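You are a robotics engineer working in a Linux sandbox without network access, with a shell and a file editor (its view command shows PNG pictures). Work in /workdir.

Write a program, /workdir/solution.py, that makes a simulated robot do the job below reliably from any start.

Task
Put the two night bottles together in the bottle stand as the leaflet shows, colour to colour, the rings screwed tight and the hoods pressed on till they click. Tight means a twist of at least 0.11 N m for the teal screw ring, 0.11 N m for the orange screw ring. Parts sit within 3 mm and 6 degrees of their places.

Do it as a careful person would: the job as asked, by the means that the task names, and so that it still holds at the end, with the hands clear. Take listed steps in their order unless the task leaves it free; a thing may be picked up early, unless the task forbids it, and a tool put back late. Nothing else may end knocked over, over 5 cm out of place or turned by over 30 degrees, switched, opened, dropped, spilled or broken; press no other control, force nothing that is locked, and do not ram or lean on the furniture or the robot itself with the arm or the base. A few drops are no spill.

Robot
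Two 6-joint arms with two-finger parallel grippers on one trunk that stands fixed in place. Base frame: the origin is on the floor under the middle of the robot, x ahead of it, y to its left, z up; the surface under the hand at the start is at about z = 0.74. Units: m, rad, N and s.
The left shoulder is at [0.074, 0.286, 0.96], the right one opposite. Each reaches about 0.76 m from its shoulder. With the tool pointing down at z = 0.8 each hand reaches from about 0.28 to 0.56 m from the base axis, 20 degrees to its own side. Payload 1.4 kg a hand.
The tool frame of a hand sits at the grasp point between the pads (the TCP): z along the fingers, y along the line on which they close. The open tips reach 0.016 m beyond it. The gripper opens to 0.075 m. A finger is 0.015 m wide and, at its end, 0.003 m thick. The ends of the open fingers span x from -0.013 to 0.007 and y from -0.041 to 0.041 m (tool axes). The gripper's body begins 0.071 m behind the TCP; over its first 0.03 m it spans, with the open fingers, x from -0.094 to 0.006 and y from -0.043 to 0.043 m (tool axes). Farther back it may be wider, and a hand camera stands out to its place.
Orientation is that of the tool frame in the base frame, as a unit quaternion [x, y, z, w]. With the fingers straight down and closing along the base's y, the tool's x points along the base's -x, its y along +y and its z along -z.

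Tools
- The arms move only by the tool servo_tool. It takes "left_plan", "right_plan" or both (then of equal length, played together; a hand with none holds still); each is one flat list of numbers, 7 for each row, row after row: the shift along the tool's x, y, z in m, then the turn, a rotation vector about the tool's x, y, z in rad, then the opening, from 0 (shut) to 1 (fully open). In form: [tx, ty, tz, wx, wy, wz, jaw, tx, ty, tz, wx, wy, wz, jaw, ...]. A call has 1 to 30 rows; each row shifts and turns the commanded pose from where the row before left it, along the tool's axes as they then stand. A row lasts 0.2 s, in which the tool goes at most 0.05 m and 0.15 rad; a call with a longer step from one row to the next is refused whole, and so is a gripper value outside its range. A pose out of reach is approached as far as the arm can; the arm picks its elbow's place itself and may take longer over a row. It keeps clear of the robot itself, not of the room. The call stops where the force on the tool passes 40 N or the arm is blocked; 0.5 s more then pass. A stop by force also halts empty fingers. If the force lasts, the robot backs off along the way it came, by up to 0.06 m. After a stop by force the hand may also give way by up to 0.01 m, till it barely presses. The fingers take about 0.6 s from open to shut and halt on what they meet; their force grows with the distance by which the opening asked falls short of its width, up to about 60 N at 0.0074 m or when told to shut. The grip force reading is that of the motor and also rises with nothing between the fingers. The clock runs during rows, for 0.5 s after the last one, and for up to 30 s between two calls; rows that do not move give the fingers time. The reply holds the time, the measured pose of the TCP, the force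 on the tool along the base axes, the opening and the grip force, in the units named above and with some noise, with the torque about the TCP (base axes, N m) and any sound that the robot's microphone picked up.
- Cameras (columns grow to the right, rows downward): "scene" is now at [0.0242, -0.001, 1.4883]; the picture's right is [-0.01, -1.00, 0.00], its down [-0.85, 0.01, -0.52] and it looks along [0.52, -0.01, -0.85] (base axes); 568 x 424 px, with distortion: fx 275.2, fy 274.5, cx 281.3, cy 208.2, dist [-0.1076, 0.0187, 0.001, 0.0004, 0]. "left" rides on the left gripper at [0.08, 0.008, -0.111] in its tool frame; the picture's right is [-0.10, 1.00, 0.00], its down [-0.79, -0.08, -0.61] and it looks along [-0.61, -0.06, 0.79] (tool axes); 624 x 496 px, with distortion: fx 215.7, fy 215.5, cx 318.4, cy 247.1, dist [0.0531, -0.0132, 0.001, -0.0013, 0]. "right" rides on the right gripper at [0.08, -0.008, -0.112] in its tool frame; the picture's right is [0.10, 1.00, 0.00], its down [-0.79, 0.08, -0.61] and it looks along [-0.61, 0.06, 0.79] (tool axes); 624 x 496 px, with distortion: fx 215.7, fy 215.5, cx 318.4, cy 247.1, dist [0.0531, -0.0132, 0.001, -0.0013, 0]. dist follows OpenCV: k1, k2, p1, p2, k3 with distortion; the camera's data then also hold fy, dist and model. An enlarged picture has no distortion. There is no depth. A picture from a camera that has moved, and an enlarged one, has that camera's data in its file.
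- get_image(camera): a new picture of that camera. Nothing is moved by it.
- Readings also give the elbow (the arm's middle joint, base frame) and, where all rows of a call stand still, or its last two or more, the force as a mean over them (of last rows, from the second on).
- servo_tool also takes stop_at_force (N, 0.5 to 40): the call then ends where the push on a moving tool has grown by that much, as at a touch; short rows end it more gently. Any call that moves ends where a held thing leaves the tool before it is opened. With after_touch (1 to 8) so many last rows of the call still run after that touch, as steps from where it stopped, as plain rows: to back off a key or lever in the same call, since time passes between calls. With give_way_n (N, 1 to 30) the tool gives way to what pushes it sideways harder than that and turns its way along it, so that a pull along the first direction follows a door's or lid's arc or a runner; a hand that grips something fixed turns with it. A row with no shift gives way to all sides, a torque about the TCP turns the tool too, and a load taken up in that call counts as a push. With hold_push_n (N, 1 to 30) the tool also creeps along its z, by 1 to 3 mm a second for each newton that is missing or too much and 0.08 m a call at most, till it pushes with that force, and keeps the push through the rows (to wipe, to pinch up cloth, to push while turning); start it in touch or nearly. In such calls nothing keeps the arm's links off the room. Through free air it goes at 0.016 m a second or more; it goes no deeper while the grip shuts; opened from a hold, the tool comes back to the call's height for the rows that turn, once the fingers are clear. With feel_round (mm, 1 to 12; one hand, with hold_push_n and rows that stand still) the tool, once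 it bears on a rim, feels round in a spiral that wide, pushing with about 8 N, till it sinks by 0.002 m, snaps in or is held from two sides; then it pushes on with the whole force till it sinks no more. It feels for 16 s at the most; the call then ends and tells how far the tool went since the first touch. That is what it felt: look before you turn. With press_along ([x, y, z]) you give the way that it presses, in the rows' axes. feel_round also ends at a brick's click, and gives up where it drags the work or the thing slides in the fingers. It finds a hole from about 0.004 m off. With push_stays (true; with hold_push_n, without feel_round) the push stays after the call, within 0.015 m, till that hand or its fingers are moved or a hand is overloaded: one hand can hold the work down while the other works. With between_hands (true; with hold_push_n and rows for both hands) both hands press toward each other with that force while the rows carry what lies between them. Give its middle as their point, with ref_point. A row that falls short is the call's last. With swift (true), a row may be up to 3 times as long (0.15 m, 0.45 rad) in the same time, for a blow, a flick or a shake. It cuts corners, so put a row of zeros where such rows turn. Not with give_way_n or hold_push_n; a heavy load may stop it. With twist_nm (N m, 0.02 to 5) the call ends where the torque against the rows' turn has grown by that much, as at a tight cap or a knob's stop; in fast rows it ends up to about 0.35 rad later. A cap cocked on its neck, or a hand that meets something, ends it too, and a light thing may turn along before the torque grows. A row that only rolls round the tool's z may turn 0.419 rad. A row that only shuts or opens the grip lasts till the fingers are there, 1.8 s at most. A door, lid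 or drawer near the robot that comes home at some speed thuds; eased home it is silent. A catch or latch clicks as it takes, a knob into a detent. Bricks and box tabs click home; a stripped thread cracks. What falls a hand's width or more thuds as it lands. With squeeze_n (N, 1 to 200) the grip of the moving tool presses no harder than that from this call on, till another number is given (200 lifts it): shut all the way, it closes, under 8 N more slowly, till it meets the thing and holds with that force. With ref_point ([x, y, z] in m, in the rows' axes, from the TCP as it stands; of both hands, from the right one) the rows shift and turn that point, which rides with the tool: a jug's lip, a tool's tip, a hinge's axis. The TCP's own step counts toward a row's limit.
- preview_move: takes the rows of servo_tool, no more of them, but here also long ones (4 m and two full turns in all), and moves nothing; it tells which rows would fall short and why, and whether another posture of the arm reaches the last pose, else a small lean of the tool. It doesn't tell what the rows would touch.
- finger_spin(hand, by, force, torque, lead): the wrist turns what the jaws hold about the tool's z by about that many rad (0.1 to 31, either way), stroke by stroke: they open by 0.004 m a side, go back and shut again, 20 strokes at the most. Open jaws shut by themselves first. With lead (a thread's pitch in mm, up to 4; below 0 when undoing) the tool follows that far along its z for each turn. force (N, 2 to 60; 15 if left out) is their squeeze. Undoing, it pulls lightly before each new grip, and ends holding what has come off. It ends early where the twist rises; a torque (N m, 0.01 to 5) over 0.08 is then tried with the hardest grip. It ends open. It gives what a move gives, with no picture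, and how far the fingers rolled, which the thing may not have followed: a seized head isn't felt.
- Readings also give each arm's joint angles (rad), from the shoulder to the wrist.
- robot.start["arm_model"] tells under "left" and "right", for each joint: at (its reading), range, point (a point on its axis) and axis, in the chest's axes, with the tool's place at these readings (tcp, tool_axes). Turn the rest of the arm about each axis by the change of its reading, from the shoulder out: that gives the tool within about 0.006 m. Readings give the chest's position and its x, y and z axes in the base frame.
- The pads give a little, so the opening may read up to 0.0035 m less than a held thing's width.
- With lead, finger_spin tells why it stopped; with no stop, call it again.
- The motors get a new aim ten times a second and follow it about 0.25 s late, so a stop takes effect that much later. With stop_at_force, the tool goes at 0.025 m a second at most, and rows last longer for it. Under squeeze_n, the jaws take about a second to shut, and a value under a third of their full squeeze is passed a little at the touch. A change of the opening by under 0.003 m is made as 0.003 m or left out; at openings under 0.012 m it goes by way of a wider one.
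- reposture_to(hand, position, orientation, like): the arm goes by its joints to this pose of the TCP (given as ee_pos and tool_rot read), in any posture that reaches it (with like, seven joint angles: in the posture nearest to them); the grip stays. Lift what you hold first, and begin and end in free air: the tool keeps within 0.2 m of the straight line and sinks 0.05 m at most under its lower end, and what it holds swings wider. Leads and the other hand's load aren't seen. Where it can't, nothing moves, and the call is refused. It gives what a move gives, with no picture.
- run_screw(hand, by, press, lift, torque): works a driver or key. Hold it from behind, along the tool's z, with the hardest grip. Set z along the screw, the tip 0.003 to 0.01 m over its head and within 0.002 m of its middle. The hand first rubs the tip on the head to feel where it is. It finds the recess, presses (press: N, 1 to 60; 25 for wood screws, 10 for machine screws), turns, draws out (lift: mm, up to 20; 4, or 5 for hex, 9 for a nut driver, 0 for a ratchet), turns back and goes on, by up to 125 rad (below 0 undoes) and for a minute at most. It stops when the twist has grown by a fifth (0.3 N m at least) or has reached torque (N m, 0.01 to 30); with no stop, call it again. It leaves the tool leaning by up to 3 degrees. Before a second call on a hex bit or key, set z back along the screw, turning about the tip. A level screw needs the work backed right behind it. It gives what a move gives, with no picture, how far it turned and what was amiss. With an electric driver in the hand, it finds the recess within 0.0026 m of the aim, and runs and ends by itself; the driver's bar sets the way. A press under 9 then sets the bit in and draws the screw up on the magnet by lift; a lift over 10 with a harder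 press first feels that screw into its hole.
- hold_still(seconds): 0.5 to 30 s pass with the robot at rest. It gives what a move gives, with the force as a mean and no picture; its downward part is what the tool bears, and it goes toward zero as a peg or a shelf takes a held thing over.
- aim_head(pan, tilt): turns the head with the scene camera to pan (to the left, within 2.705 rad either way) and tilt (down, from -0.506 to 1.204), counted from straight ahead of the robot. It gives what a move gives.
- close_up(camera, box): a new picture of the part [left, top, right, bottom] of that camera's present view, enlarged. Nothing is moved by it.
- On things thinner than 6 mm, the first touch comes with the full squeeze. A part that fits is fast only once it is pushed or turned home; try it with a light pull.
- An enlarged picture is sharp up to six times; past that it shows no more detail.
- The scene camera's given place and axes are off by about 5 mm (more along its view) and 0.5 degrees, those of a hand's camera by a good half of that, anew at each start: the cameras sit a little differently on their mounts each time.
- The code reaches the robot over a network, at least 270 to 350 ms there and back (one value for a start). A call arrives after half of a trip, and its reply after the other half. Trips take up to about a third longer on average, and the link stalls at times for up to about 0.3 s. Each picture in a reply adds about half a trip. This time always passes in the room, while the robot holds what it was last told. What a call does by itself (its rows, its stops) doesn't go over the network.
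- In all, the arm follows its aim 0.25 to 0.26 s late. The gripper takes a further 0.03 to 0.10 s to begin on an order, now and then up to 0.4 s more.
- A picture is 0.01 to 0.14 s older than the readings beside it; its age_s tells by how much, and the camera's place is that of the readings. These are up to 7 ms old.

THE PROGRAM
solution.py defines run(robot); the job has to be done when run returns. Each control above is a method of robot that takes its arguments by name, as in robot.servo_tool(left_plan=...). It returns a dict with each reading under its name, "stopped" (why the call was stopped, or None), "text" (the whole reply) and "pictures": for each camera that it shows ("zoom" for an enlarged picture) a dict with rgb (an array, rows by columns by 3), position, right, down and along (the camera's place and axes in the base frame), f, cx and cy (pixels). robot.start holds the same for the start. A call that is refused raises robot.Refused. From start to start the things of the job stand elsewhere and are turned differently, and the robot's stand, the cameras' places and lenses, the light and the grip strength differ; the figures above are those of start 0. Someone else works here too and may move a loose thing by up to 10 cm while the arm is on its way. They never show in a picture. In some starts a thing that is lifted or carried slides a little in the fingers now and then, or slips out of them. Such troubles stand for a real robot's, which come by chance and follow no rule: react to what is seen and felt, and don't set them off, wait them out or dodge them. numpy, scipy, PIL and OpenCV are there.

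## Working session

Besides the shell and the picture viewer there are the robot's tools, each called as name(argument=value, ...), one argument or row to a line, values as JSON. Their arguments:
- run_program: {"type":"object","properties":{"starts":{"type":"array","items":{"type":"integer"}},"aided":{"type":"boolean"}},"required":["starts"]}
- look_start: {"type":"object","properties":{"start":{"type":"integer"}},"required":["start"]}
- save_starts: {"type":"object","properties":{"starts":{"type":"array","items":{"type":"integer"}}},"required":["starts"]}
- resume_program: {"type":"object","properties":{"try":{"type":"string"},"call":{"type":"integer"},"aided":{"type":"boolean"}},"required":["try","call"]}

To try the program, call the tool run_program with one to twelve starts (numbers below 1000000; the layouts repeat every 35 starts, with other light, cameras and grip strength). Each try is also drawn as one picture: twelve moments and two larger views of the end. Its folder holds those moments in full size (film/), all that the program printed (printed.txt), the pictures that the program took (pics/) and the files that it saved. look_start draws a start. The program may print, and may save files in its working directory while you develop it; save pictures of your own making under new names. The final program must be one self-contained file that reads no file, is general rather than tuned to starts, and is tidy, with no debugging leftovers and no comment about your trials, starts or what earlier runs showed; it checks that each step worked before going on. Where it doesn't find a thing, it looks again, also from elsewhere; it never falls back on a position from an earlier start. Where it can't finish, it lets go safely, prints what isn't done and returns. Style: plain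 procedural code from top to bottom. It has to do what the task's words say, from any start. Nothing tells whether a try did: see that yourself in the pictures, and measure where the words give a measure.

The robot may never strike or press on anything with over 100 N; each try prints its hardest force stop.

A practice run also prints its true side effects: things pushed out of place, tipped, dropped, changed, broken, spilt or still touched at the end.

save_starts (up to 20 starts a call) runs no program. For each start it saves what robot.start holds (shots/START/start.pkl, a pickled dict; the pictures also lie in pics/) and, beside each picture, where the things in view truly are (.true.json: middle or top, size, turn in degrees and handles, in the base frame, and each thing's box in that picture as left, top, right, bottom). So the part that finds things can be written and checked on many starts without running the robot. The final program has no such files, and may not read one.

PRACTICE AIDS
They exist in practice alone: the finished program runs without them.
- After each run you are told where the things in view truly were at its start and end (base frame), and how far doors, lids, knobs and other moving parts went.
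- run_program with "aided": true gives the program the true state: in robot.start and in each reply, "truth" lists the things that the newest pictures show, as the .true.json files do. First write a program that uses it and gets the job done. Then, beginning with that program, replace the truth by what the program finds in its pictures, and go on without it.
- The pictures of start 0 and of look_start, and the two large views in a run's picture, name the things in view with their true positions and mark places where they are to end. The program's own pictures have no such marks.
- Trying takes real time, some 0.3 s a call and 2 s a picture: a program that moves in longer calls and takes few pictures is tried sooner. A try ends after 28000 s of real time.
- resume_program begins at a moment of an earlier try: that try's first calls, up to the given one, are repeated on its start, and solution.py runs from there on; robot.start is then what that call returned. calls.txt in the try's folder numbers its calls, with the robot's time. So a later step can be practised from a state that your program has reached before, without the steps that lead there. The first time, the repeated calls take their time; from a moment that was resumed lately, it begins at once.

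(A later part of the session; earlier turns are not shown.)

```bash
cd /workdir; cat src/a_geometry.py src/b_vision.py
```

```text
"""Assemble two baby bottles in their stand: bottles, vent tubes, teats, screw rings, hoods.

Every part is a solid of revolution, found by fitting its outline in the pictures. One Kalman
filter holds the parts' poses together with the errors of the cameras and of the arms' readings.
"""
from contextlib import suppress
from functools import cache
from itertools import product
from types import SimpleNamespace

import cv2
import numpy as np
from scipy.spatial import ConvexHull
from scipy.spatial.transform import Rotation

# ---------------------------------------------------------------- dimensions

TABLE = 0.74
TABLE_AREA = (0.18, 0.85), (-0.62, 0.62)
LEAFLET = (0.15, 0.42, 0.26)        # how far it leans back, its width, its height
UP = np.array([0.0, 0.0, 1.0])
SIDE = {"left": 1, "right": -1}
OTHER = {"left": "right", "right": "left"}
COLOURS = ("teal", "orange")

# Profiles of the parts: (radius, height) in mm, from the foot outwards and up.
PROFILES = {
    "socket": [(28, 12), (33.2, 12), (33.2, 36), (30.8, 36), (28, 33), (28, 12)],
    "bottle": [(0, 0), (25, 0), (27.5, 3), (27.5, 75), (20.5, 85), (20.5, 100), (0, 100)],
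    "tube": [(0, 0), (3.3, 0), (5.8, 5), (5.8, 60.5), (16, 60.5), (17.6, 66.5), (21, 66.5), (21, 68.5),
             (11.2, 68.5), (11.2, 77.5), (10, 79), (0, 79)],
    "teat": [(0, 0), (21, 0), (21, 2.5), (15.8, 2.5), (15.4, 16), (12, 21.5), (5, 27), (4.3, 30),
             (5.5, 34), (4.5, 37), (2.5, 38), (0, 38)],
    "ring": [(22.5, 0), (28.5, 0), (28.5, 3.7), (25.3, 3.7), (24.2, 17), (17, 17), (17, 14),
             (22.5, 14), (22.5, 0)],
    "hood": [(0, 0), (29, 0), (29, 7), (28.3, 7.5), (27.3, 30), (24.6, 40), (22, 47), (17.4, 52),
             (12, 54), (0, 54)],
    "sleeve": [(7, 8), (10.6, 8), (10.6, 74), (7, 74), (7, 8)],
}
# The plates under the two sockets and the two sleeves: length, width, thickness, corner radius.
PLATES = {"socket": (0.21, 0.104, 0.012, 0.02), "sleeve": (0.124, 0.06, 0.008, 0.016)}
# How far a part that is not upright can be tilted when it is at rest (degrees).
TILTS = {"bottle": (90, 180), "tube": (76, 67, 136, 180), "teat": (114, 180), "ring": (180,), "hood": (92, 180)}
CLEAR_ABOVE = {"bottle": 80}        # the glass neck's rim is too faint beside its thread to be of use
PRINTED_LINES = {"bottle": [(27.5, 19), (27.5, 57), (27.5, 70)]}

# The grips: the fingertips' height over the part's foot, its width there, the squeeze in N, and the
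# angles between the tool and the part's axis that the part's shape allows.
FROM_ABOVE = np.radians([-30, -15, 0, 10, 20, 28, 36, 43, 50, 58, 68, 78, 90])
ALL_ROUND = np.r_[np.radians([-90, -75, -60, -45]), FROM_ABOVE]
FROM_BELOW = np.radians([-150, -135, -120, -105, 55, 70, 85, 100, 115, 130, 145])
GRIPS = {"bottle": (0.055, 0.055, 25, ALL_ROUND), "tube": (0.0714, 0.0224, 15, FROM_ABOVE),
         "teat": (0.005, 0.0316, 7, FROM_ABOVE), "ring": (0.0078, 0.0503, 15, FROM_ABOVE),
         "hood": (0.014, 0.056, 18, ALL_ROUND), "ring's flange": (-0.006, 0.056, 40, FROM_ABOVE),
         "ring's rim": (0.003, 0.056, 20, np.radians([-150, -135, -130, 160, 180])),
         "tube's stem": (0.026, 0.0116, 15, FROM_BELOW),
         "tube's neck": (0.04, 0.0116, 15, np.radians([-135, -120, -105, -90, -75, 115, 130, 145])),
         "tube's end": (0.008, 0.0116, 15, np.r_[np.radians([-90, 30, 37, 45]), FROM_BELOW])}
# These are good for moving a part, not for fitting it.
SPARE_GRIPS = {"tube": ("tube's stem", "tube's neck", "tube's end"), "ring": ("ring's rim",)}
# Tilts (degrees) at which a part can be left on the table, each with the ways of letting it go for that:
# at what tilt, and how high over the table.
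RELEASES = {"bottle": {0: [(0, 0)], 90: [(90, 0)]}, "tube": {76: [(76, 0), (92, 0)]},
            "teat": {0: [(0, 0), (35, 0)], 114: [(114, 0)]}, "ring": {0: [(0, 0), (45, 0), (60, 0.052), (55, 0.07)]},
            "hood": {0: [(0, 0), (25, 0)], 92: [(92, 0), (110, 0)]}}
SOFT = ("bottle", "teat", "hood")
# Where a part goes, in the leaflet's order: onto what, its foot's height over that one's foot, how far
# it reaches over what is there, and how much of that way is a close fit.
SEATS = {"bottle": ("socket", 0.012, 0.024, 0.024), "tube": ("bottle", 0.0335, 0.0665, 0.007),
         "teat": ("bottle", 0.102, 0.011, 0.011), "ring": ("bottle", 0.0955, 0.045, 0.01),
         "hood": ("bottle", 0.095, 0.045, 0.014)}
THREAD_PITCH, TIGHT_HEIGHT = 0.004, 0.091
MOST_ATTEMPTS = 10                  # at any one part

# The arm: link lengths (m), joint ranges (rad), and the hand camera's place in the tool frame.
UPPER_ARM, FOREARM, FOREARM_BEND = 0.264, np.hypot(0.245, 0.06), np.arctan2(0.06, 0.245)
WRIST_LINK, WRIST_TO_TCP = 0.074, np.array([0.044, 0.0, 0.1663])
JOINT_LOW = np.array([-2.58, -1.536, 0.035, -1.536, 0.035, -2.059])
JOINT_HIGH = np.array([3.02, 2.059, 3.054, 1.536, 3.107, 2.059])
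JOINT_STIFFNESS = np.array([300, 460, 370, 16, 10, 10])     # N m per rad
OPEN = 0.075

# The gripper as convex pieces, each a list of slabs (z, x from, x to, y from, y to) in mm.
# A finger's y counts outwards from its pad.
FINGER_PIECES = [[(16, -5, 6.5, 0, 2.7), (-12, -30, 6.5, 0, 7.7)],
                 [(-12, -30, 6.5, 0, 7.7), (-36, -58, 7, 0, 18)],
                 [(-36, -58, 7, 0, 18), (-45, -94, 7, 0, 25), (-66, -94, 7, 0, 28)]]
BODY_PIECES = [[(-57, -94, 6, -44, 44), (-102, -94, 6, -44, 44)],
               [(-102, -74, -14, -30, 30), (-200, -74, -14, -30, 30)],
               [(-105, -15, 80, -12, 12), (-125, -15, 80, -12, 12)],
               [(-98, 92, 97, -26, 26), (-116, 68, 111, -26, 26), (-142, 68, 78, -26, 26)]]
# A finger's outline as the hand's camera sees it.
FINGER_OUTLINE = np.array([(-29.8, 0.8, -12.3), (-14.4, -0.1, 4.8), (-4.6, 0, 15.6), (5.5, 0, 15.5),
                           (6.1, 2.7, 16.1), (6.3, 7.6, -11.9), (6.6, 15.4, -31.4)]) / 1000

S = SimpleNamespace()      # everything that the program knows during one run


# ---------------------------------------------------------------- rotations and kinematics

def unit(v):
    return v / (np.linalg.norm(v, axis=-1, keepdims=True) + 1e-12)


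def rot(vector):
    return cv2.Rodrigues(np.asarray(vector, float))[0]


def rotvec(R):
    return Rotation.from_matrix(R).as_rotvec()


def turn_onto(a, b):
    """The smallest rotation that takes direction a to direction b."""
    axis = np.cross(a, b)
    return rot(unit(axis) * np.arctan2(np.linalg.norm(axis), a @ b))


def about(point, R=np.eye(3)):
    """Maps a shift and a turn about point, in the axes R, to a twist about the base origin."""
    M = np.kron(np.eye(2), R)
    M[:3, 3:] = np.cross(point, R.T).T
    return M


def tool_axes(azimuth, lean):
    """Tool orientation with level jaws, the fingers leaning from straight down towards azimuth."""
    azimuth, lean = np.broadcast_arrays(np.asarray(azimuth, float), np.asarray(lean, float))
    ca, sa, cl, sl = np.cos(azimuth), np.sin(azimuth), np.cos(lean), np.sin(lean)
    return np.stack([np.stack([-ca * cl, -sa * cl, -sl], -1), np.stack([-sa, ca, 0 * ca], -1),
                     np.stack([ca * sl, sa * sl, -cl], -1)], -1)


def shoulder(hand):
    return np.array([0.06, 0.3 * SIDE[hand], 0.96])


def solve_arm(hand, p, R):
    """Joint angles for tool poses (any leading shape), and the length that the arm has to spare."""
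    side, z = SIDE[hand], R[..., 2]
    wrist = p - R @ WRIST_TO_TCP - shoulder(hand)
    yaw = np.arctan2(wrist[..., 1], wrist[..., 0])
    out = np.stack([np.cos(yaw), np.sin(yaw), 0 * yaw], -1)
    pitch = np.arctan2((z * out).sum(-1), z[..., 2]) % (2 * np.pi)
    u = np.hypot(wrist[..., 0], wrist[..., 1]) - 0.02 - WRIST_LINK * np.sin(pitch)
    v = wrist[..., 2] - WRIST_LINK * np.cos(pitch)
    span = np.hypot(u, v)
    bend = np.arccos(np.clip((span ** 2 - UPPER_ARM ** 2 - FOREARM ** 2) / (2 * UPPER_ARM * FOREARM), -1, 1))
    lift = np.arctan2(u, v) - np.arctan2(FOREARM * np.sin(bend), UPPER_ARM + FOREARM * np.cos(bend))
    elbow = bend + FOREARM_BEND
    swing = np.pi / 2 + side * np.arcsin(np.clip((z * np.cross(UP, out)).sum(-1), -1, 1))
    zero = np.cos(pitch)[..., None] * out - np.sin(pitch)[..., None] * UP
    roll = -side * np.arctan2((R[..., 0] * np.cross(z, zero)).sum(-1), (R[..., 0] * zero).sum(-1))
    return np.stack([-side * yaw, lift, elbow, pitch - lift - elbow, swing, roll], -1), UPPER_ARM + FOREARM - span


def arm_frames(hand, q):
    """A point on each joint's axis, the axes, and the tool pose for joint angles q."""
    side = SIDE[hand]
    out = np.array([np.cos(q[0]), -side * np.sin(q[0]), 0.0])
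    across = np.cross(UP, out)
    pitch = q[1] + q[2] + q[3]
    upper, fore, link, zero = (np.sin(a) * out + np.cos(a) * UP
                               for a in (q[1], q[1] + q[2] - FOREARM_BEND, pitch, pitch + np.pi / 2))
    points = np.cumsum([shoulder(hand), 0.02 * out, UPPER_ARM * upper, FOREARM * fore,
                        WRIST_LINK * link, np.zeros(3)], axis=0)
    z = np.sin(q[4]) * link - side * np.cos(q[4]) * across
    x = np.cos(q[5]) * zero - side * np.sin(q[5]) * np.cross(z, zero)
    R = np.stack([x, np.cross(z, x), z], -1)
    axes = np.array([-side * UP, across, across, across, -side * zero, -side * z])
    return points, axes, points[5] + R @ WRIST_TO_TCP, R


def slab_corners(slabs):
    return np.array([(x, y, z) for z, x0, x1, y0, y1 in slabs for x in (x0, x1) for y in (y0, y1)]) / 1000


@cache
def gripper_faces(opening):
    """Face equations of the gripper's convex pieces in the tool frame."""
    pieces = [slab_corners(slabs) for slabs in BODY_PIECES]
    pieces += [(slab_corners(slabs) + [0, opening / 2, 0]) * [1, side, 1]
               for slabs in FINGER_PIECES for side in (1, -1)]
    return [ConvexHull(piece).equations for piece in pieces]


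# ---------------------------------------------------------------- pictures

def make_view(camera, picture):
    """A picture with its camera model, as read, and its colour gradients."""
    u, _, vt = np.linalg.svd(np.stack([picture["right"], picture["down"], picture["along"]], -1))
    rgb = cv2.GaussianBlur(picture["rgb"].astype(np.float32), (0, 0), 0.8)
    red, green, blue = np.moveaxis(rgb / np.float32(0.8 * np.median(rgb[::4, ::4]) + 40), -1, 0)
    opponent = np.dstack([(red + green + blue) * 0.23, (red - green) * 1.3, (red + green) / 2 - blue])
    return SimpleNamespace(
        camera=camera, read=(np.array(picture["position"], float), u @ vt), rgb=rgb,
        f=np.array([picture["f"], picture.get("fy", picture["f"])]), c=np.array([picture["cx"], picture["cy"]]),
        dist=np.array(picture.get("dist", np.zeros(5))), size=np.array(rgb.shape[1::-1]),
        gx=cv2.Sobel(opponent, cv2.CV_32F, 1, 0, scale=0.125), gy=cv2.Sobel(opponent, cv2.CV_32F, 0, 1, scale=0.125))


def project(view, X):
    Y = (X - view.p) @ view.R
    depth = np.maximum(Y[..., 2], 1e-3)
    x, y = Y[..., 0] / depth, Y[..., 1] / depth
    k1, k2, p1, p2, k3 = view.dist
    r2 = np.minimum(x * x + y * y, 4.0)
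    k = 1 + r2 * (k1 + r2 * (k2 + r2 * k3))
    return np.stack([x * k + 2 * p1 * x * y + p2 * (r2 + 2 * x * x),
                     y * k + p1 * (r2 + 2 * y * y) + 2 * p2 * x * y], -1) * view.f + view.c


def in_picture(view, X, border=4):
    uv = project(view, X)
    return (unit(X - view.p) @ view.R[:, 2] > 0.5) & np.all((uv > border) & (uv < view.size - 1 - border), -1)


def sample(image, uv):
    """Image values at pixels uv, an array of shape (rows, columns, 2)."""
    uv = uv.astype(np.float32)
    return cv2.remap(image, uv[..., 0], uv[..., 1], cv2.INTER_LINEAR)


def edge_strength(view, uv, normal):
    gradient = sample(view.gx, uv) * normal[..., :1] + sample(view.gy, uv) * normal[..., 1:]
    return np.sqrt(np.einsum("...i,...i", gradient, gradient))


def nearest_edges(view, uv, normal, reach):
    """For each outline point: how far along its normal the likeliest edge lies, and how clear it is."""
    steps = np.arange(-np.ceil(2.5 * reach + 1), np.ceil(2.5 * reach + 1) + 0.1, 0.5)
    g = edge_strength(view, uv[:, None] + normal[:, None] * steps[:, None], normal[:, None])
    peak = (g[:, 1:-1] >= g[:, :-2]) & (g[:, 1:-1] > g[:, 2:])
    score = peak * np.minimum(g[:, 1:-1], 0.06) * np.exp(-0.5 * (steps[1:-1] / reach) ** 2)
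    best = score.argmax(1) + 1
    mass = np.exp(-0.5 * (steps - steps[best][:, None]) ** 2) * g ** 2
    clear = np.clip((g[np.arange(len(g)), best] - 0.008) / 0.025, 0, 1) * (score.max(1) > 0)
    return (mass * steps).sum(1) / (mass.sum(1) + 1e-12), clear


# ---------------------------------------------------------------- outlines of the parts

def make_shape(kind):
    corners = np.array(PROFILES[kind], float) / 1000
    sides = np.diff(corners, axis=0)
    solid = np.zeros((440, 160), np.uint8)          # the cross-section, at 0.25 mm a cell
    cv2.fillPoly(solid, [np.round(corners * 64000).astype(np.int32)], 1, shift=4)
    skin = [(r * np.cos(a), r * np.sin(a), h) for corner, side in zip(corners, sides)
            for r, h in np.linspace(corner, corner + side, int(np.linalg.norm(side) / 0.002) + 1, endpoint=False)
            for a in np.linspace(0, 2 * np.pi, int(np.pi * r / 0.001) + 1, endpoint=False)]
    padded = np.pad(solid, ((160, 160), (0, 160)))
    outside, inside = (cv2.distanceTransform(cells, cv2.DIST_L2, 5)[::4, ::4] / 4000 for cells in (1 - padded, padded))
    return SimpleNamespace(distance=outside - inside,
                           corners=corners, sides=sides, skin=np.array(skin), normals=unit(sides[:, ::-1] * [1, -1]),
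                           solid=cv2.erode(solid, np.ones((3, 3), np.uint8)) > 0,
                           lines=np.array(PRINTED_LINES.get(kind, [])) / 1000, clear=CLEAR_ABOVE.get(kind, 999) / 1000,
                           radius=corners[:, 0].max(), height=corners[:, 1].max())


SHAPES = {kind: make_shape(kind) for kind in PROFILES}


def hidden_by(shape, points, eye):
    """Which points the shape hides from the eye; all in the shape's frame."""
    way = unit(eye - points)
    to_middle = UP * shape.height / 2 - points
    along = (to_middle * way).sum(-1)
    bound = np.hypot(shape.radius, shape.height / 2)
    near = (np.linalg.norm(np.cross(to_middle, way), axis=-1) < bound) & (along > -bound)
    steps = np.maximum(along[near, None] - bound, 0) + np.arange(0.0012, 2 * bound, 0.0012)
    Y = (points[near, None] + way[near, None] * steps[..., None]) * 4000
    r, h = (np.hypot(Y[..., 0], Y[..., 1]) + 0.8).astype(int), np.round(Y[..., 2]).astype(int)
    hidden = np.zeros(len(points), bool)
    hidden[near] = (shape.solid[np.clip(h, 0, 439), np.minimum(r, 159)] & (h >= 0)).any(1)
    return hidden


def outline(shape, eye, step):
    """Points and tangents of the silhouette and the creases that the eye sees, in the shape's frame."""
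    distance, bearing = np.hypot(eye[0], eye[1]) + 1e-9, np.arctan2(eye[1], eye[0])
    rows = []                                       # radius, height, angle, tangent (out, round, up)
    for i, ((r, h), side, normal) in enumerate(zip(shape.corners, shape.sides, shape.normals)):
        length = np.linalg.norm(side)
        if abs(normal[0]) > 1e-3 and length > 0.0012:
            cosine = (r - normal[1] * (eye[2] - h) / normal[0]) / distance
            count = max(1, int(length / step))
            if abs(cosine) < 1:
                rows += [(r + side[0] * t, h + side[1] * t, sign * np.arccos(cosine), side[0], 0, side[1])
                         for t in (np.arange(count) + 0.5) / count for sign in (1, -1)]
        if r > 0 and h < shape.clear:
            before = shape.normals[i - 1]
            angles = np.linspace(0, 2 * np.pi, max(8, int(2 * np.pi * r / step)), endpoint=False)
            a, b = (n[0] * (distance * np.cos(angles) - r) + n[1] * (eye[2] - h) > 0 for n in (before, normal))
            convex = before[0] * normal[1] > before[1] * normal[0]
            shown = ((a != b) & convex) | (a & b & (before @ normal < 0.75))
            rows += [(r, h, angle, 0, 1, 0) for angle in angles[shown]]
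    rows += [(r, h, angle, 0, 1, 0) for r, h in shape.lines for angle in np.arange(-1.2, 1.2, step / r)]
    rows = np.array(rows)
    out = np.stack([np.cos(rows[:, 2] + bearing), np.sin(rows[:, 2] + bearing), np.zeros(len(rows))], -1)
    points = rows[:, :1] * out + rows[:, 1:2] * UP
    tangents = unit(rows[:, 3:4] * out + rows[:, 4:5] * np.cross(UP, out) + rows[:, 5:] * UP)
    seen = ~hidden_by(shape, points, eye)
    return points[seen], tangents[seen]


def hidden_by_gripper(p, R, opening, points, eye, own_camera):
    """Which points a gripper at pose p, R hides from the eye."""
    start, end, margin = (points - p) @ R, (eye - p) @ R, 0.0015 if own_camera else 0.006
    hidden = np.zeros(len(points), bool)
    faces = gripper_faces(round(opening, 3))
    for piece in faces[:2] + faces[4:] if own_camera else faces:
        a, b = (at @ piece[:, :3].T + piece[:, 3] - margin for at in (start, end))
        t = a / (a - b + 1e-12)
        hidden |= np.where(a > b, t, 0).max(1) < np.minimum(np.where(a < b, t, 1).min(1), 1)
    return hidden


def hidden_by_arm(hand, points, eye, own_camera):
    """Which points a hand, or its arm, hides from the eye."""
    hidden = hidden_by_gripper(*frame(hand)[:2], S.reply[hand + "_opening"], points, eye, own_camera)
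    if not own_camera:
        way = unit(eye - points)
        for ball in arm_balls(hand, S.arms[hand].joints):
            hidden |= (np.linalg.norm(np.cross(ball - points, way), axis=1) < 0.055) & \
                      (np.linalg.norm(ball - eye) < np.linalg.norm(points - eye, axis=1))
    return hidden


def arm_balls(hand, q):
    """Centres of balls of about 5 cm radius that cover the arm from the shoulder to the wrist."""
    points, axes, _, _ = arm_frames(hand, q)
    return np.vstack([np.linspace(points[1], points[2], 6), np.linspace(points[2], points[3], 6)[1:],
                      (points[3] + points[4]) / 2, points[4] + 0.04 * SIDE[hand] * axes[4]])


def squash(name):
    """How the jaws deform a soft part that they hold."""
    part = S.parts[name]
    if not (part.known and part.parent in SIDE and part.kind in SOFT):
        return np.eye(3)
    across = frame(part.parent)[1][:, 1]
    share = np.clip((S.reply[part.parent + "_opening"] + 0.0004) / GRIPS[part.kind][1], 0.6, 1)
    return np.eye(3) - (1 - share) * np.outer(across, across)


def visible_outline(view, name, p, R):
    """The outline of a part at pose p, R, without what other things hide, and the share that is left."""
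    shape = SHAPES[S.parts[name].kind]
    step = np.clip(4 * np.linalg.norm(p - view.p) / view.f[0], 0.0015, 0.004)
    M = squash(name) @ R
    points, tangents = outline(shape, np.linalg.solve(M, view.p - p), step)
    points, tangents = p + points @ M.T, tangents @ M.T
    seen = in_picture(view, points)
    for other, part in S.parts.items():
        if other != name and located(other) and seen.any():
            po, Ro, _ = frame(other)
            seen[seen] = ~hidden_by(SHAPES[part.kind], (points[seen] - po) @ Ro, (view.p - po) @ Ro)
    for hand in SIDE:
        if seen.any():
            seen[seen] = ~hidden_by_arm(hand, points[seen], view.p, hand == view.camera)
    return points[seen], tangents[seen], seen.mean()


def outline_in_picture(view, points, tangents):
    """Pixels, edge normals, and each pixel's movement per twist of the points about the base origin."""
    uv = project(view, points)
    slope = np.stack([project(view, points + 1e-5 * axis) - uv for axis in np.eye(3)], -1) / 1e-5
    along = unit(np.einsum("nij,nj->ni", slope, tangents))
    return uv, along[:, ::-1] * [1, -1], np.concatenate([slope, np.cross(points[:, None], slope)], -1)


def best_shift(view, uv, normal, spread):
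    """The shift of an outline, of covariance spread in pixels, that lays it best on the picture's edges."""
    reach = np.minimum(3.5 * np.sqrt(np.diag(spread)) + 1.5, 90)
    step = 1.5 if reach.max() < 45 else 2.2
    grid = np.stack(np.meshgrid(*(np.arange(-(r // step), r // step + 1) * step for r in reach)), -1).reshape(-1, 2)
    cost = np.einsum("ni,ij,nj->n", grid, np.linalg.inv(spread + np.eye(2)), grid)
    grid, cost = grid[cost < 13], cost[cost < 13]
    every = max(1, len(uv) // 90)
    strength = edge_strength(view, uv[None, ::every] + grid[:, None], normal[None, ::every])
    return grid[np.argmax(np.minimum(strength / 0.05, 1).mean(1) - 0.004 * cost)]


def moved(twist, points, pivot):
    """Points after a twist about the base origin, applied as a true rotation about the pivot."""
    return pivot + twist[:3] + np.cross(twist[3:], pivot) + (points - pivot) @ rot(twist[3:]).T


def fit_outline(view, trace, pivot, spread):
    """Fits the outline trace(twist) to the picture, for a twist of prior covariance spread.

    Returns the twist, its information matrix and vector from the picture alone, and the share of
    the outline that lies on edges."""
    twist = np.zeros(6)
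    points, tangents = trace(twist)
    if len(points) < 12:
        return None
    uv, normal, motion = outline_in_picture(view, points, tangents)
    middle = motion.mean(0)
    in_pixels = middle @ spread @ middle.T
    twist = spread @ middle.T @ np.linalg.solve(in_pixels + 0.25 * np.eye(2), best_shift(view, uv, normal, in_pixels))
    rest = spread - spread @ middle.T @ np.linalg.solve(in_pixels + np.eye(2), middle @ spread)
    wide = np.clip(np.sqrt(np.einsum("nij,jk,nik->n", motion, rest, motion).max()), 1.5, 6)
    prior = np.linalg.inv(spread)
    for number, reach in enumerate(np.geomspace(wide, 1.0, 6)):
        if number in (0, 3):
            base = twist
            traced, tangents = trace(base)
            if len(traced) < 12:
                return None
        points = moved(twist - base, traced, pivot)
        uv, normal, motion = outline_in_picture(view, points, tangents)
        J = np.einsum("ni,nij->nj", normal, motion)
        offset, clear = nearest_edges(view, uv, normal, reach)
        target = offset + J @ twist
        for _ in range(4):
            weight = clear / (1 + ((target - J @ twist) / (0.7 * reach)) ** 2) ** 2 / max(1.0, reach / 1.5) ** 2
            H, b = J.T @ (J * weight[:, None]), J.T @ (weight * target)
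            twist = np.linalg.solve(H + prior, b)
    return SimpleNamespace(twist=twist, H=H, b=b, count=len(points), uv=uv,
                           quality=np.mean(clear * (np.abs(target - J @ twist) < 1.0)))
```

```bash
cd /workdir; cat src/c_filter.py src/d_motion.py
```

```text
# ---------------------------------------------------------------- the filter

# Standard deviations of the errors (m, rad).
SCENE_ERROR = [0.004, 0.004, 0.006] + [0.007] * 3
MOUNT_ERROR = [0.002, 0.002, 0.004] + [0.004] * 3
ARM_ERROR = [0.012, 0.012, 0.012, 0.012, 0.012, 0.05] + [0.01] * 3 + [0.003] * 3 + [0.02] * 3 + [0.003] * 3
POSTURE_ERROR = np.array([0.003] * 3 + [0.015] * 3)


def add_state(name, deviations, mean=0.0):
    """Gives the filter a block of unknowns, or starts an existing block anew."""
    if name not in S.block:
        S.block[name] = slice(len(S.x), len(S.x) + len(deviations))
        S.x, S.P = np.pad(S.x, (0, len(deviations))), np.pad(S.P, (0, len(deviations)))
    block = S.block[name]
    S.x[block], S.P[block], S.P[:, block] = mean, 0, 0
    S.P[block, block] = np.diag(np.square(deviations))


def loosen(name, deviations):
    S.P[S.block[name], S.block[name]] += np.diag(np.square(deviations))


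def put_part(name, parent, position, deviations, R=np.eye(3)):
    """Sets where a part's foot is believed to be, in the frame of its parent (None: the base)."""
    part = S.parts[name]
    part.parent, part.R, part.known = parent, R, True
    add_state(name, deviations, np.r_[position, 0, 0])


def located(name):
    """Whether the place of a part is known, and that of whatever it sits on."""
    return name not in S.parts or (S.parts[name].known and located(S.parts[name].parent))


def arm_error_basis(hand, p, R):
    """Shift and turn of the tool per unknown of the arm: joint offsets, sag, tool offset, base offset."""
    points, axes, _, _ = arm_frames(hand, solve_arm(hand, p, R)[0])
    joints = np.hstack([np.cross(axes, p - points), axes]).T
    masses = [(points[2] + points[3]) / 2, points[4]]
    sag = [np.cross(masses[0] - points[1], -UP) @ axes[1] + np.cross(masses[1] - points[1], -UP) @ axes[1],
           np.cross(masses[0] - points[2], -UP) @ axes[2] + np.cross(masses[1] - points[2], -UP) @ axes[2],
           np.cross((points[4] + p) / 2 - points[3], -UP) @ axes[3] * 4]
    return np.hstack([joints, joints[:, 1:4] * sag, np.kron(np.eye(2), R), np.eye(6)[:, :3]])


def note_pose(hand, p, R):
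    """Takes in a hand's pose as read. What was learnt about its last posture fades as it moves."""
    arm = S.arms[hand]
    joints = solve_arm(hand, p, R)[0]
    change = np.linalg.norm(p - arm.noted[0]) + 0.1 * np.linalg.norm(rotvec(R @ arm.noted[1].T))
    if change > 0.002:
        keep = np.exp(-change / 0.15)
        block = S.block[hand + " posture"]
        S.x[block] *= keep
        S.P[block] *= keep
        S.P[:, block] *= keep
        loosen(hand + " posture", POSTURE_ERROR * np.sqrt(1 - keep ** 2))
        arm.noted = p, R
    arm.read, arm.joints, arm.basis = (p, R), joints, arm_error_basis(hand, p, R)


def note_reply(reply):
    if "left_ee_pos" in reply:
        S.reply = reply
        for hand in SIDE:
            note_pose(hand, *read_pose(reply, hand))
    return reply


def read_pose(reply, hand):
    return np.array(reply[hand + "_ee_pos"], float), Rotation.from_quat(reply[hand + "_tool_rot"]).as_matrix()


def frame(name):
    """Best estimate of the pose of a hand or part, and its twist per change of the filter's state."""
    G = np.zeros((6, len(S.x)))
    if name is None:
        return np.zeros(3), np.eye(3), G
    if name in SIDE:
        arm = S.arms[name]
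        error = arm.basis @ S.x[S.block[name]] + S.x[S.block[name + " posture"]]
        p, R = arm.read[0] + error[:3], rot(error[3:]) @ arm.read[1]
        G[:, S.block[name + " posture"]] = about(p)
        G[:, S.block[name]] = about(p) @ arm.basis
        return p, R, G
    part, x = S.parts[name], S.x[S.block[name]]
    p, R, G = frame(part.parent)
    p, own = p + R @ x[:3], R @ part.R
    G[:, S.block[name]] = np.hstack([about(p, R)[:, :3], about(p, own)[:, 3:5]])
    return p, own @ rot([x[3], x[4], 0]), G


def middle_of(name):
    p, R, _ = frame(name)
    return p + R[:, 2] * SHAPES[S.parts[name].kind].height / 2


def aim(view):
    """Brings the view's camera pose up to date with the filter."""
    if view.camera in SIDE:
        p, R, view.G = frame(view.camera)
        p, R = p + R @ S.arms[view.camera].mount[0], R @ S.arms[view.camera].mount[1]
    else:
        (p, R), view.G = view.read, np.zeros((6, len(S.x)))
    block = S.block[view.camera + " camera"]
    view.p, view.R = p + R @ S.x[block][:3], R @ rot(S.x[block][3:])
    view.G[:, block] = about(view.p, R)
    return view


def take_in(camera, picture):
    view = make_view(camera, picture)
    if camera in SIDE:
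        offset, turn = S.arms[camera].mount
        R = view.read[1] @ turn.T
        note_pose(camera, view.read[0] - R @ offset, R)
    return aim(view)


def update(G, fit, slack):
    """Takes in a fit of the twist G @ state, which also holds an error of covariance slack."""
    gain = S.P @ G.T @ np.linalg.inv(np.eye(6) + fit.H @ (G @ S.P @ G.T + slack))
    S.x = S.x + gain @ fit.b
    S.P = S.P - gain @ fit.H @ G @ S.P
    S.P = (S.P + S.P.T) / 2


def fit_part(view, name):
    """Fits a part's outline near where the filter expects it; None if too little of it is in view."""
    aim(view)
    p, R, G = frame(name)
    G = G - view.G
    shape = SHAPES[S.parts[name].kind]
    middle = p + R[:, 2] * shape.height / 2
    if not in_picture(view, middle, -0.05 * view.f[0] / np.linalg.norm(middle - view.p)):
        return None
    distance = np.linalg.norm(middle - view.p)
    pixel = distance / view.f[0]
    rough = 2.0 if S.parts[name].kind in ("bottle", "hood") else 1.0
    M = about(middle, turn_onto(UP, unit(middle - view.p)))
    size_error = 0.003 + 0.25 * pixel / shape.radius
    slack = M @ np.diag(np.square([0.0001 + 0.2 * pixel] * 2 + [distance * size_error] + [0.005 + size_error] * 3)) \
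        @ M.T * rough
    shares = []

    def trace(twist):
        points, tangents, share = visible_outline(view, name, moved(twist, p, middle), rot(twist[3:]) @ R)
        shares.append(share)
        return points, tangents

    spread = G @ S.P @ G.T + slack
    fit = fit_outline(view, trace, middle, spread)
    if fit is None or shares[-1] < 0.15:
        return None
    fit.G, fit.slack, fit.share = G, slack, shares[-1]
    fit.surprise = fit.twist @ np.linalg.solve(spread, fit.twist)
    fit.good = fit.quality > {"teat": 0.3, "bottle": 0.35, "hood": 0.35}.get(S.parts[name].kind, 0.45) and fit.surprise < 30
    return fit


def observe(view, names):
    """Fits these parts in the view, and takes in the fits that are good. Returns all fits by name."""
    fits = {}
    for name in names:
        fit = fit_part(view, name) if located(name) else None
        if fit is not None:
            fits[name] = fit
            if fit.good:
                update(fit.G, fit, fit.slack)
    return fits


def observe_fingers(view):
    """Finds the empty fingers in their hand's picture, which tells how the camera sits on its mount."""
    hand = view.camera
    p, R, G = frame(hand)
    pieces = list(zip(FINGER_OUTLINE, FINGER_OUTLINE[1:], (12, 6, 6, 3, 14, 12)))
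    points = np.vstack([np.linspace(a, b, 2 * count + 1)[1::2] for a, b, count in pieces])
    tangents = np.vstack([[unit(b - a)] * count for a, b, count in pieces])
    points += [0, S.reply[hand + "_opening"] / 2, 0]
    points, tangents = (np.vstack([v, v * [1, -1, 1]]) @ R.T for v in (points, tangents))
    seen = in_picture(aim(view), p + points)
    slack = about(p) @ np.diag(np.square([0.0002] * 3 + [0.003] * 3)) @ about(p).T
    G, fits = G - view.G, []
    for depth in np.arange(-0.012, 0.013, 0.003):
        shift = depth * unit(p - view.p)
        fit = fit_outline(view, lambda twist: (moved(twist, p + shift + points[seen], p), tangents[seen]), p,
                          G @ S.P @ G.T + slack)
        fit.b += fit.H[:, :3] @ shift
        fits.append(fit)
    best = max(fits, key=lambda fit: fit.quality)
    if best.quality > 0.8:
        update(G, best, slack)
    return best.quality > 0.8


def start_filter(reply):
    S.x, S.P, S.block, S.arms, S.parts = np.zeros(0), np.zeros((0, 0)), {}, {}, {}
    S.leaflet, S.clicks = None, 0
    add_state("scene camera", SCENE_ERROR)
    for hand in SIDE:
        p, R = read_pose(reply, hand)
        position, axes = make_view(hand, reply["pictures"][hand]).read
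        S.arms[hand] = SimpleNamespace(noted=(p, R), command=(p, R), jaw=1.0, push=0.0, astray=False,
                                       watching=False, mount=((position - p) @ R, R.T @ axes))
        add_state(hand, ARM_ERROR)
        add_state(hand + " posture", POSTURE_ERROR)
        add_state(hand + " camera", MOUNT_ERROR)
    for colour in COLOURS:
        for kind in PROFILES:
            S.parts[f"{colour} {kind}"] = SimpleNamespace(kind=kind, colour=colour, known=False, parent=None,
                                                           seated=False, fast=False, grip=None, attempts=0, doubts=0)
            add_state(f"{colour} {kind}", [0.0] * 5)
    note_reply(reply)
    S.whole = {camera: take_in(camera, reply["pictures"][camera]) for camera in SIDE}




# ---------------------------------------------------------------- moving and looking

TOUCH = 7.0     # an upward force over this is more than the joints' friction


class Setback(Exception):
    """A step did not work; the text says what was seen or felt."""


def require(condition, text):
    if not condition:
        raise Setback(text)


def call(tool, **arguments):
    reply = note_reply(getattr(S.robot, tool)(**arguments))
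    S.clicks += any(line.startswith("heard") and ("snap" in line or "click" in line) for line in reply["text"].split("\n"))
    return reply


def reading_for(hand, p, R):
    """The pose that a hand must read for its tool to be truly at p, R."""
    now, turned, _ = frame(hand)
    keep = np.exp(-(np.linalg.norm(p - now) + 0.1 * np.linalg.norm(rotvec(R @ turned.T))) / 0.15)
    read = p, R
    for _ in range(2):
        error = arm_error_basis(hand, *read) @ S.x[S.block[hand]] + keep * S.x[S.block[hand + " posture"]]
        read = p - error[:3], rot(-error[3:]) @ R
    return read


def play(hand, poses, step=0.04, turn=0.13, rest=2, **options):
    """Leads the commanded pose through these poses, then rests. Returns the last reply."""
    arm = S.arms[hand]
    rows, (p, R) = [], arm.command
    for goal, axes in poses:
        swing = rotvec(R.T @ axes)
        count = int(max(1, np.ceil(np.linalg.norm(goal - p) / step), np.ceil(np.linalg.norm(swing) / turn)))
        rows += [[*((goal - p) @ R @ rot(swing * i / count) / count), *(swing / count), arm.jaw] for i in range(count)]
        p, R = goal, axes
    rows += [[0.0] * 6 + [arm.jaw]] * rest
    for first in range(0, len(rows), 30):
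        reply = call("servo_tool", **{hand + "_plan": np.ravel(rows[first:first + 30]).tolist()}, **options)
        if "out of reach" in reply["text"]:
            reply["stopped"] = "out of reach"
        if reply["stopped"]:
            (p, R), arm.push = arm.read, 0.0
            break
    arm.command = p, R
    arm.astray |= bool(reply["stopped"]) or "hold_push_n" in options
    return reply


def nudge(hand, shift=np.zeros(3), rotation=np.eye(3), **options):
    p, R = S.arms[hand].command
    return play(hand, [(p + shift, rotation @ R)], **options)


def set_jaws(hand, width, rest=2, **options):
    S.arms[hand].jaw = float(np.clip(width / OPEN, 0, 1))
    return play(hand, [], rest=rest, **options)


def upward_force(hand):
    return S.reply.get(hand + "_mean force", S.reply[hand + "_ft_force"])[2]


def gripping(hand):
    return S.reply[hand + "_opening"] > 0.004


def check_move(hand, reply):
    require(held_by(hand) is None or gripping(hand), f"the {held_by(hand)} slipped out of the {hand} hand")
    require(reply["stopped"] in (None, "out of reach"), f"the {hand} hand {reply['stopped']}")


def travel(hand, p, R):
    """Moves a hand through free air. If its commanded pose is not known exactly, that is set anew first."""
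    arm = S.arms[hand]
    arm.watching = False
    if arm.astray:
        arm.command, arm.astray = arm.read, False
        with suppress(S.robot.Refused):
            call("reposture_to", hand=hand, position=arm.read[0].tolist(), like=S.reply[hand + "_joint angles"],
                 orientation=Rotation.from_matrix(arm.read[1]).as_quat().tolist())
    check_move(hand, play(hand, plan_route(hand, p, R), rest=4))


def park(hand):
    spot = np.array([0.25, 0.5 * SIDE[hand], 1.0])
    if np.linalg.norm(frame(hand)[0] - spot) > 0.04:
        travel(hand, spot, tool_axes(0, 0))


def offset_from(hand, goal, way):
    """How far the tool stands off the pose goal() along way, and its miss across that."""
    miss = goal()[0] - frame(hand)[0]
    return -miss @ way, miss - (miss @ way) * way


def approach(hand, goal, way, end, stride, steer=0.8):
    """Goes against way in strides till the pose goal() is only end away. False if the tool meets something first.

    The joints' play makes the tool jump aside where it turns back, so the course is only corrected on the way down."""
    for _ in range(20):
        gap, aside = offset_from(hand, goal, way)
        if gap < end + 0.0008:
            return True
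        down = (gap - end) / np.ceil((gap - end) / stride)
        check_move(hand, nudge(hand, steer * aside - way * down, rot(steer * rotvec(goal()[1] @ frame(hand)[1].T)),
                               rest=3, step=np.clip(down / 3, 0.002, 0.015)))
        if upward_force(hand) > TOUCH:
            break
    return False


def line_up(hand, goal, way, end, tolerance):
    """Approaches till the pose goal() is only end away, and again from higher up if it is not met closely enough."""
    for again in range(4):
        if again:
            rise(hand, 0.012, way)
        free = approach(hand, goal, way, end, 0.004)
        gap, aside = offset_from(hand, goal, way)
        require(free or gap < end + 0.002, f"the {hand} hand meets something on its way down")
        if max(np.linalg.norm(aside), (end - gap) / 2) < tolerance * (1 + 0.4 * again):
            return
    raise Setback(f"the {hand} hand does not get to its place")


def braced(hand, p, R, force):
    """The pose to command for the tool to stay at p, R under an upward force, since the joints are soft."""
    points, axes, _, _ = arm_frames(hand, solve_arm(hand, p, R)[0])
    J = np.hstack([np.cross(axes, p - points), axes]).T
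    give = J @ (J[2] * force / JOINT_STIFFNESS)
    return p - give[:3], rot(-give[3:]) @ R


def bear_down(hand, force):
    """Adds this much to the downward push, without pushing sideways."""
    p, R = S.arms[hand].read
    spot, axes = braced(hand, p, R, force)
    S.arms[hand].push += force
    return nudge(hand, spot - p, axes @ R.T, step=0.003, rest=3)


def unload(hand):
    """Eases off until the tool no longer presses."""
    arm = S.arms[hand]
    for _ in range(6):
        force = upward_force(hand)
        if force < 4:
            break
        if arm.push > 1:
            bear_down(hand, -min(arm.push, force - 1))
        else:
            nudge(hand, UP * (force - 1) / 2500, step=0.003, rest=3)
    arm.command, arm.push = (arm.read[0], arm.command[1]), 0.0


def rise(hand, height, way=UP):
    check_move(hand, nudge(hand, way * height, step=np.clip(height / 6, 0.004, 0.015), rest=2))


def whole_view(camera):
    S.whole[camera] = take_in(camera, S.robot.get_image(camera=camera)["pictures"][camera])
    return S.whole[camera]


def enlarged_view(camera, point, radius):
    """An enlarged picture of what lies within radius of the point."""
    whole = aim(S.whole[camera])
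    half = radius * whole.f[1] / max((point - whole.p) @ whole.R[:, 2], 0.03)
    half = np.clip(half, whole.size[1] / 12, whole.size[1] / 2 - 1) * whole.size / whole.size[1]
    middle = np.clip(project(whole, point), half, whole.size - half)
    box = [int(v) for v in (*(middle - half), *(middle + half))]
    return take_in(camera, S.robot.close_up(camera=camera, box=box)["pictures"]["zoom"])
```

```bash
cd /workdir; cat src/e_search.py
```

```text
# ---------------------------------------------------------------- searching the table

def ramp(x, low, high):
    return np.clip((x - low) / (high - low), 0, 1)


def table_grid(x, y, step):
    return np.stack(np.meshgrid(np.arange(*x, step), np.arange(*y, step), [TABLE], indexing="ij"), -1)[:, :, 0]


def material_maps(view):
    """How much each pixel looks like each material, judged against the colour of the table."""
    logs = np.log(view.rgb + 8)
    grid = table_grid((0.28, 0.72), (-0.55, 0.55), 0.01).reshape(-1, 3)
    grid = grid[in_picture(view, grid)]
    red, green, blue = np.moveaxis(logs - np.median(sample(logs, project(view, grid)[None])[0], axis=0), -1, 0)
    cold, bluish = ramp(green - red, 0.35, 0.5), ramp(blue - green, 0.4, 0.5)
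    maps = {"blue": cold * bluish, "teal": cold * (1 - bluish), "orange": ramp(red - blue, 0.15, 0.3),
            "pale": ramp(blue - red, 0.12, 0.24) * (1 - cold) * ramp(green, 0.0, 0.2)}
    for colour in COLOURS:
        maps[f"{colour} glass"] = cv2.morphologyEx(maps["pale"] + maps[colour], cv2.MORPH_CLOSE, np.ones((4, 4)))
    return maps


def evidence(view, kind, colour=None):
    """Where the picture shows the material of a part, and where nothing else explains the picture."""
    material = {"tube": "blue", "teat": "pale", "sleeve": "pale", "bottle": f"{colour} glass"}.get(kind, colour)
    free = view.free if material in ("blue", colour) else view.free * view.off_plates
    return view.maps[material] * free, free


def find_leaflet(view):
    """Finds the leaflet's lower edge, a long pale line on the table. Returns its middle and axes."""
    grid = table_grid((0.5, 1.0), (-0.65, 0.65), 0.004)
    pale = sample(material_maps(view)["pale"], project(view, grid))
    cells = np.stack(np.mgrid[-30:31, -62:63], -1) * 0.004
    found = []
    for yaw in np.radians(np.arange(-24, 25)):
        R = rot(UP * yaw)
        depth, across = np.moveaxis(np.abs(cells @ R[:2, :2] - [0.008, 0]), -1, 0)
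        inner = (depth < 0.008) & (across < LEAFLET[1] / 2)
        outer = (depth < 0.024) & (across < LEAFLET[1] / 2 + 0.016) & ~inner & (cells @ R[:2, 0] < 0.016)
        score = cv2.filter2D(pale, -1, inner / inner.sum() - outer / outer.sum())[10:95]
        found.append((score.max(), grid[10:95].reshape(-1, 3)[score.argmax()], R))
    return max(found, key=lambda f: f[0])[1:]


def resting(kind, middle, tilt, heading):
    """The pose of a part that rests on the table with its middle over this point."""
    shape = SHAPES[kind]
    R = rot(np.array([-np.sin(heading), np.cos(heading), 0]) * tilt)
    foot = middle - R[:, 2] * shape.height / 2
    return np.r_[foot[:2], TABLE - (shape.skin @ R[2]).min() * (tilt > 0)], R


def silhouette(view, skin, p, R):
    """Pixels that a thing covers, pixels just outside it, and the spacing of both."""
    cell = 0.002 * view.f[0] / np.linalg.norm(p - view.p)
    uv = project(view, p + skin @ R.T) / cell
    corner = uv.min(0) - 4
    mask = np.zeros((uv.max(0) - corner + 5).astype(int), np.uint8)
    mask[tuple((uv - corner + 0.5).astype(int).T)] = 1
    mask = cv2.morphologyEx(mask, cv2.MORPH_CLOSE, np.ones((2, 2)))
    rim = cv2.dilate(mask, np.ones((5, 5))) > cv2.dilate(mask, np.ones((3, 3)))
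    return [(np.argwhere(cells) + corner - 0.5) * cell for cells in (cv2.erode(mask, np.ones((3, 3))), rim)] + [cell]


def claim(view, name):
    """Marks the pixels of a known part as explained."""
    p, R, _ = frame(name)
    if in_picture(view, p, -60):
        inside, _, cell = silhouette(view, SHAPES[S.parts[name].kind].skin, p, R)
        for u, v in inside:
            cv2.circle(view.free, (round(u), round(v)), round(2 * cell), 0, -1)
    kind = S.parts[name].kind
    if kind in PLATES and plate_pose(kind) and in_picture(view, p, -200):
        p, R = plate_pose(kind)
        corners = np.array([(x, y, z) for x in (-0.5, 0.5) for y in (-0.5, 0.5) for z in (0, 1)]) * PLATES[kind][:3]
        cv2.fillConvexPoly(view.off_plates, cv2.convexHull(project(view, p + corners @ R.T).astype(np.int32)), 0)


def cover(view, material, free, skin, p, R, reach, least_seen=0.5):
    """Slides a thing by up to reach. Returns the shifts, in m and in pixels, and how well each suits its colour."""
    shifts = np.stack(np.mgrid[-8:9, -8:9, :1], -1).reshape(-1, 3) * reach / 8
    middle = p + R @ skin.mean(0)
    pixels = (project(view, middle + shifts) - project(view, middle))[:, None]
    inside, outside = (cells[::len(cells) // 120 + 1] + pixels for cells in silhouette(view, skin, p, R)[:2])
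    fill = sample(material, inside).mean(1) / np.maximum(sample(free, inside).mean(1), least_seen)
    return shifts, pixels, fill - sample(material, outside).mean(1)


def match(view, name, middle, tilt, heading, reach):
    """Slides a resting part by up to reach, to where its colour and outline suit the picture best."""
    kind = S.parts[name].kind
    p, R = resting(kind, middle, tilt, heading)
    result = SimpleNamespace(score=0.0, view=view, name=name, middle=middle, tilt=tilt, heading=heading)
    points, tangents, _ = visible_outline(view, name, p, R)
    if len(points) >= 20:
        every = len(points) // 80 + 1
        uv, normal, _ = outline_in_picture(view, points[::every], tangents[::every])
        shifts, pixels, score = cover(view, *evidence(view, kind, S.parts[name].colour), SHAPES[kind].skin, p, R, reach)
        score *= 0.4 + 0.6 * np.minimum(edge_strength(view, uv + pixels, normal[None]) / 0.05, 1).mean(1)
        result.score, result.middle = score.max(), middle + shifts[score.argmax()]
    return result


def patches(view, material, height, radius):
    """Points at this height over the table where the picture shows a patch of the material."""
    grid = table_grid(*TABLE_AREA, 0.004) + UP * height
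    mass = sample(material, project(view, grid)) * in_picture(view, grid)
    mass = cv2.GaussianBlur(mass, (0, 0), radius * 150) - cv2.GaussianBlur(mass, (0, 0), radius * 450)
    peaks = (mass == cv2.dilate(mass, np.ones((9, 9)))) & (mass > 0.15)
    return grid[peaks][np.argsort(-mass[peaks])[:6]]


def find_holder(views):
    """Finds the tube holder by its pale silhouette, and notes its two sleeves."""
    length, width, thickness, _ = PLATES["sleeve"]
    plate = np.mgrid[-length / 2:length / 2:0.002, -width / 2:width / 2:0.002, :thickness:3j].reshape(3, -1).T
    sleeves = np.array([[-0.03, 0, 0], [0.03, 0, 0]])
    skin = np.vstack([plate, *(SHAPES["sleeve"].skin + at for at in sleeves)])
    found = [(0.0,)]
    for view in views:
        material, free = evidence(view, "sleeve")
        for peak in patches(view, material, 0.01, 0.04):
            for heading in np.radians(np.arange(0, 180, 7.5)):
                p, R = peak - UP * 0.01, rot(UP * heading)
                shifts, _, score = cover(view, material, free, skin, p, R, 0.024, least_seen=0.9)
                found.append((score.max(), p + shifts[score.argmax()], R, view))
    best = max(found, key=lambda f: f[0])
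    if best[0] > 0.65:
        for colour, at in zip(COLOURS, sleeves):
            accept(f"{colour} sleeve", best[1] + best[2] @ at, np.eye(3), best[3], views)


def refine(guess):
    for reach, swing in ((0.008, 0.14), (0.003, 0.06)):
        guess = max((match(guess.view, guess.name, guess.middle, guess.tilt, guess.heading + turn, reach)
                     for turn in ((-swing, 0, swing) if np.sin(guess.tilt) > 0.1 else (0,))), key=lambda g: g.score)
    return guess


def guesses(view, name, tilts):
    """The best match of a part at each unexplained patch of its colour, for each tilt."""
    kind, found = S.parts[name].kind, []
    for tilt in np.radians(tilts):
        p, R = resting(kind, np.zeros(3), tilt, 0)
        height = p[2] - TABLE + R[2, 2] * SHAPES[kind].height * (0.8 if kind == "tube" else 0.5)
        for peak in patches(view, evidence(view, kind, S.parts[name].colour)[0], height, SHAPES[kind].radius):
            headings = np.arange(16 if np.sin(tilt) > 0.1 else 1) * np.pi / 8
            best = max((match(view, name, peak, tilt, heading, 0.028) for heading in headings), key=lambda g: g.score)
            if best.score > 0.25:
                found.append(refine(best))
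    return found


def put_resting(name, p, R):
    lying = abs(R[2, 2]) < 0.99
    put_part(name, None, p, [0.006, 0.006] + ([0.003, 0.08, 0.08] if lying else [0.0003, 0.003, 0.003]), R)


def accept(name, p, R, view, views):
    """Notes a part that was found in one of the views, and marks it as explained in all of them."""
    put_resting(name, p, R)
    observe(view, [name])
    for other in views:
        claim(aim(other), name)


def merit(guess):
    """Weighs a guess by its colour match and by how closely its outline can be fitted."""
    put_resting(guess.name, *resting(S.parts[guess.name].kind, guess.middle, guess.tilt, guess.heading))
    fit = fit_part(guess.view, guess.name)
    S.parts[guess.name].known = False
    return guess.score + (fit.quality if fit else 0) - (0.1 if guess.tilt else 0)


def search_kind(views, kind, tilts, least):
    missing = [name for name, part in S.parts.items() if part.kind == kind and not part.known]
    found = [guess for view in views for name in missing for guess in guesses(view, name, tilts)]
    while found:
        best = max(found, key=lambda g: g.score)
        if best.score < least:
            break
        if len(tilts) > 1:
            best = max((g for g in found if g.name == best.name and g.score > best.score - 0.15), key=merit)
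        accept(best.name, *resting(kind, best.middle, best.tilt, best.heading), best.view, views)
        found = [refine(g) if np.linalg.norm((g.middle - best.middle)[:2]) < 0.1 else g
                 for g in found if g.name != best.name]


def search(views):
    """Looks in these views for all the parts whose place is not known, the clear ones first."""
    for view in views:
        view.maps = material_maps(aim(view))
        view.free, view.off_plates = np.ones((2, *view.size[::-1]), np.float32)
        cv2.fillPoly(view.free, [project(view, leaflet_corners()).astype(np.int32)], 0)
        for name in S.parts:
            if located(name):
                claim(view, name)
    for kind in ("socket", "hood", "ring", "tube", "teat", "bottle"):
        search_kind(views, kind, (0,), 0.85)
    if plate_pose("sleeve") is None:
        find_holder(views)
    for kind in ("socket", "hood", "ring", "tube", "bottle", "teat"):
        search_kind(views, kind, (0, *TILTS.get(kind, ())), 0.6)


def plate_pose(kind):
    """The middle and the axes of the plate under the sockets or the sleeves; None if it is not known."""
    if not all(S.parts[f"{colour} {kind}"].known for colour in COLOURS):
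        return None
    a, b = (frame(f"{colour} {kind}")[0] for colour in COLOURS)
    R = rot(UP * np.arctan2(b[1] - a[1], b[0] - a[0]))
    return (a + b) / 2 - R[:, 1] * (0.006 if kind == "socket" else 0), R


def leaflet_corners():
    p, R = S.leaflet
    return p + np.array([(LEAFLET[0] * up, LEAFLET[1] / 2 * side, LEAFLET[2] * up)
                         for up, side in ((0, 1), (0, -1), (1, -1), (1, 1))]) @ R.T
```

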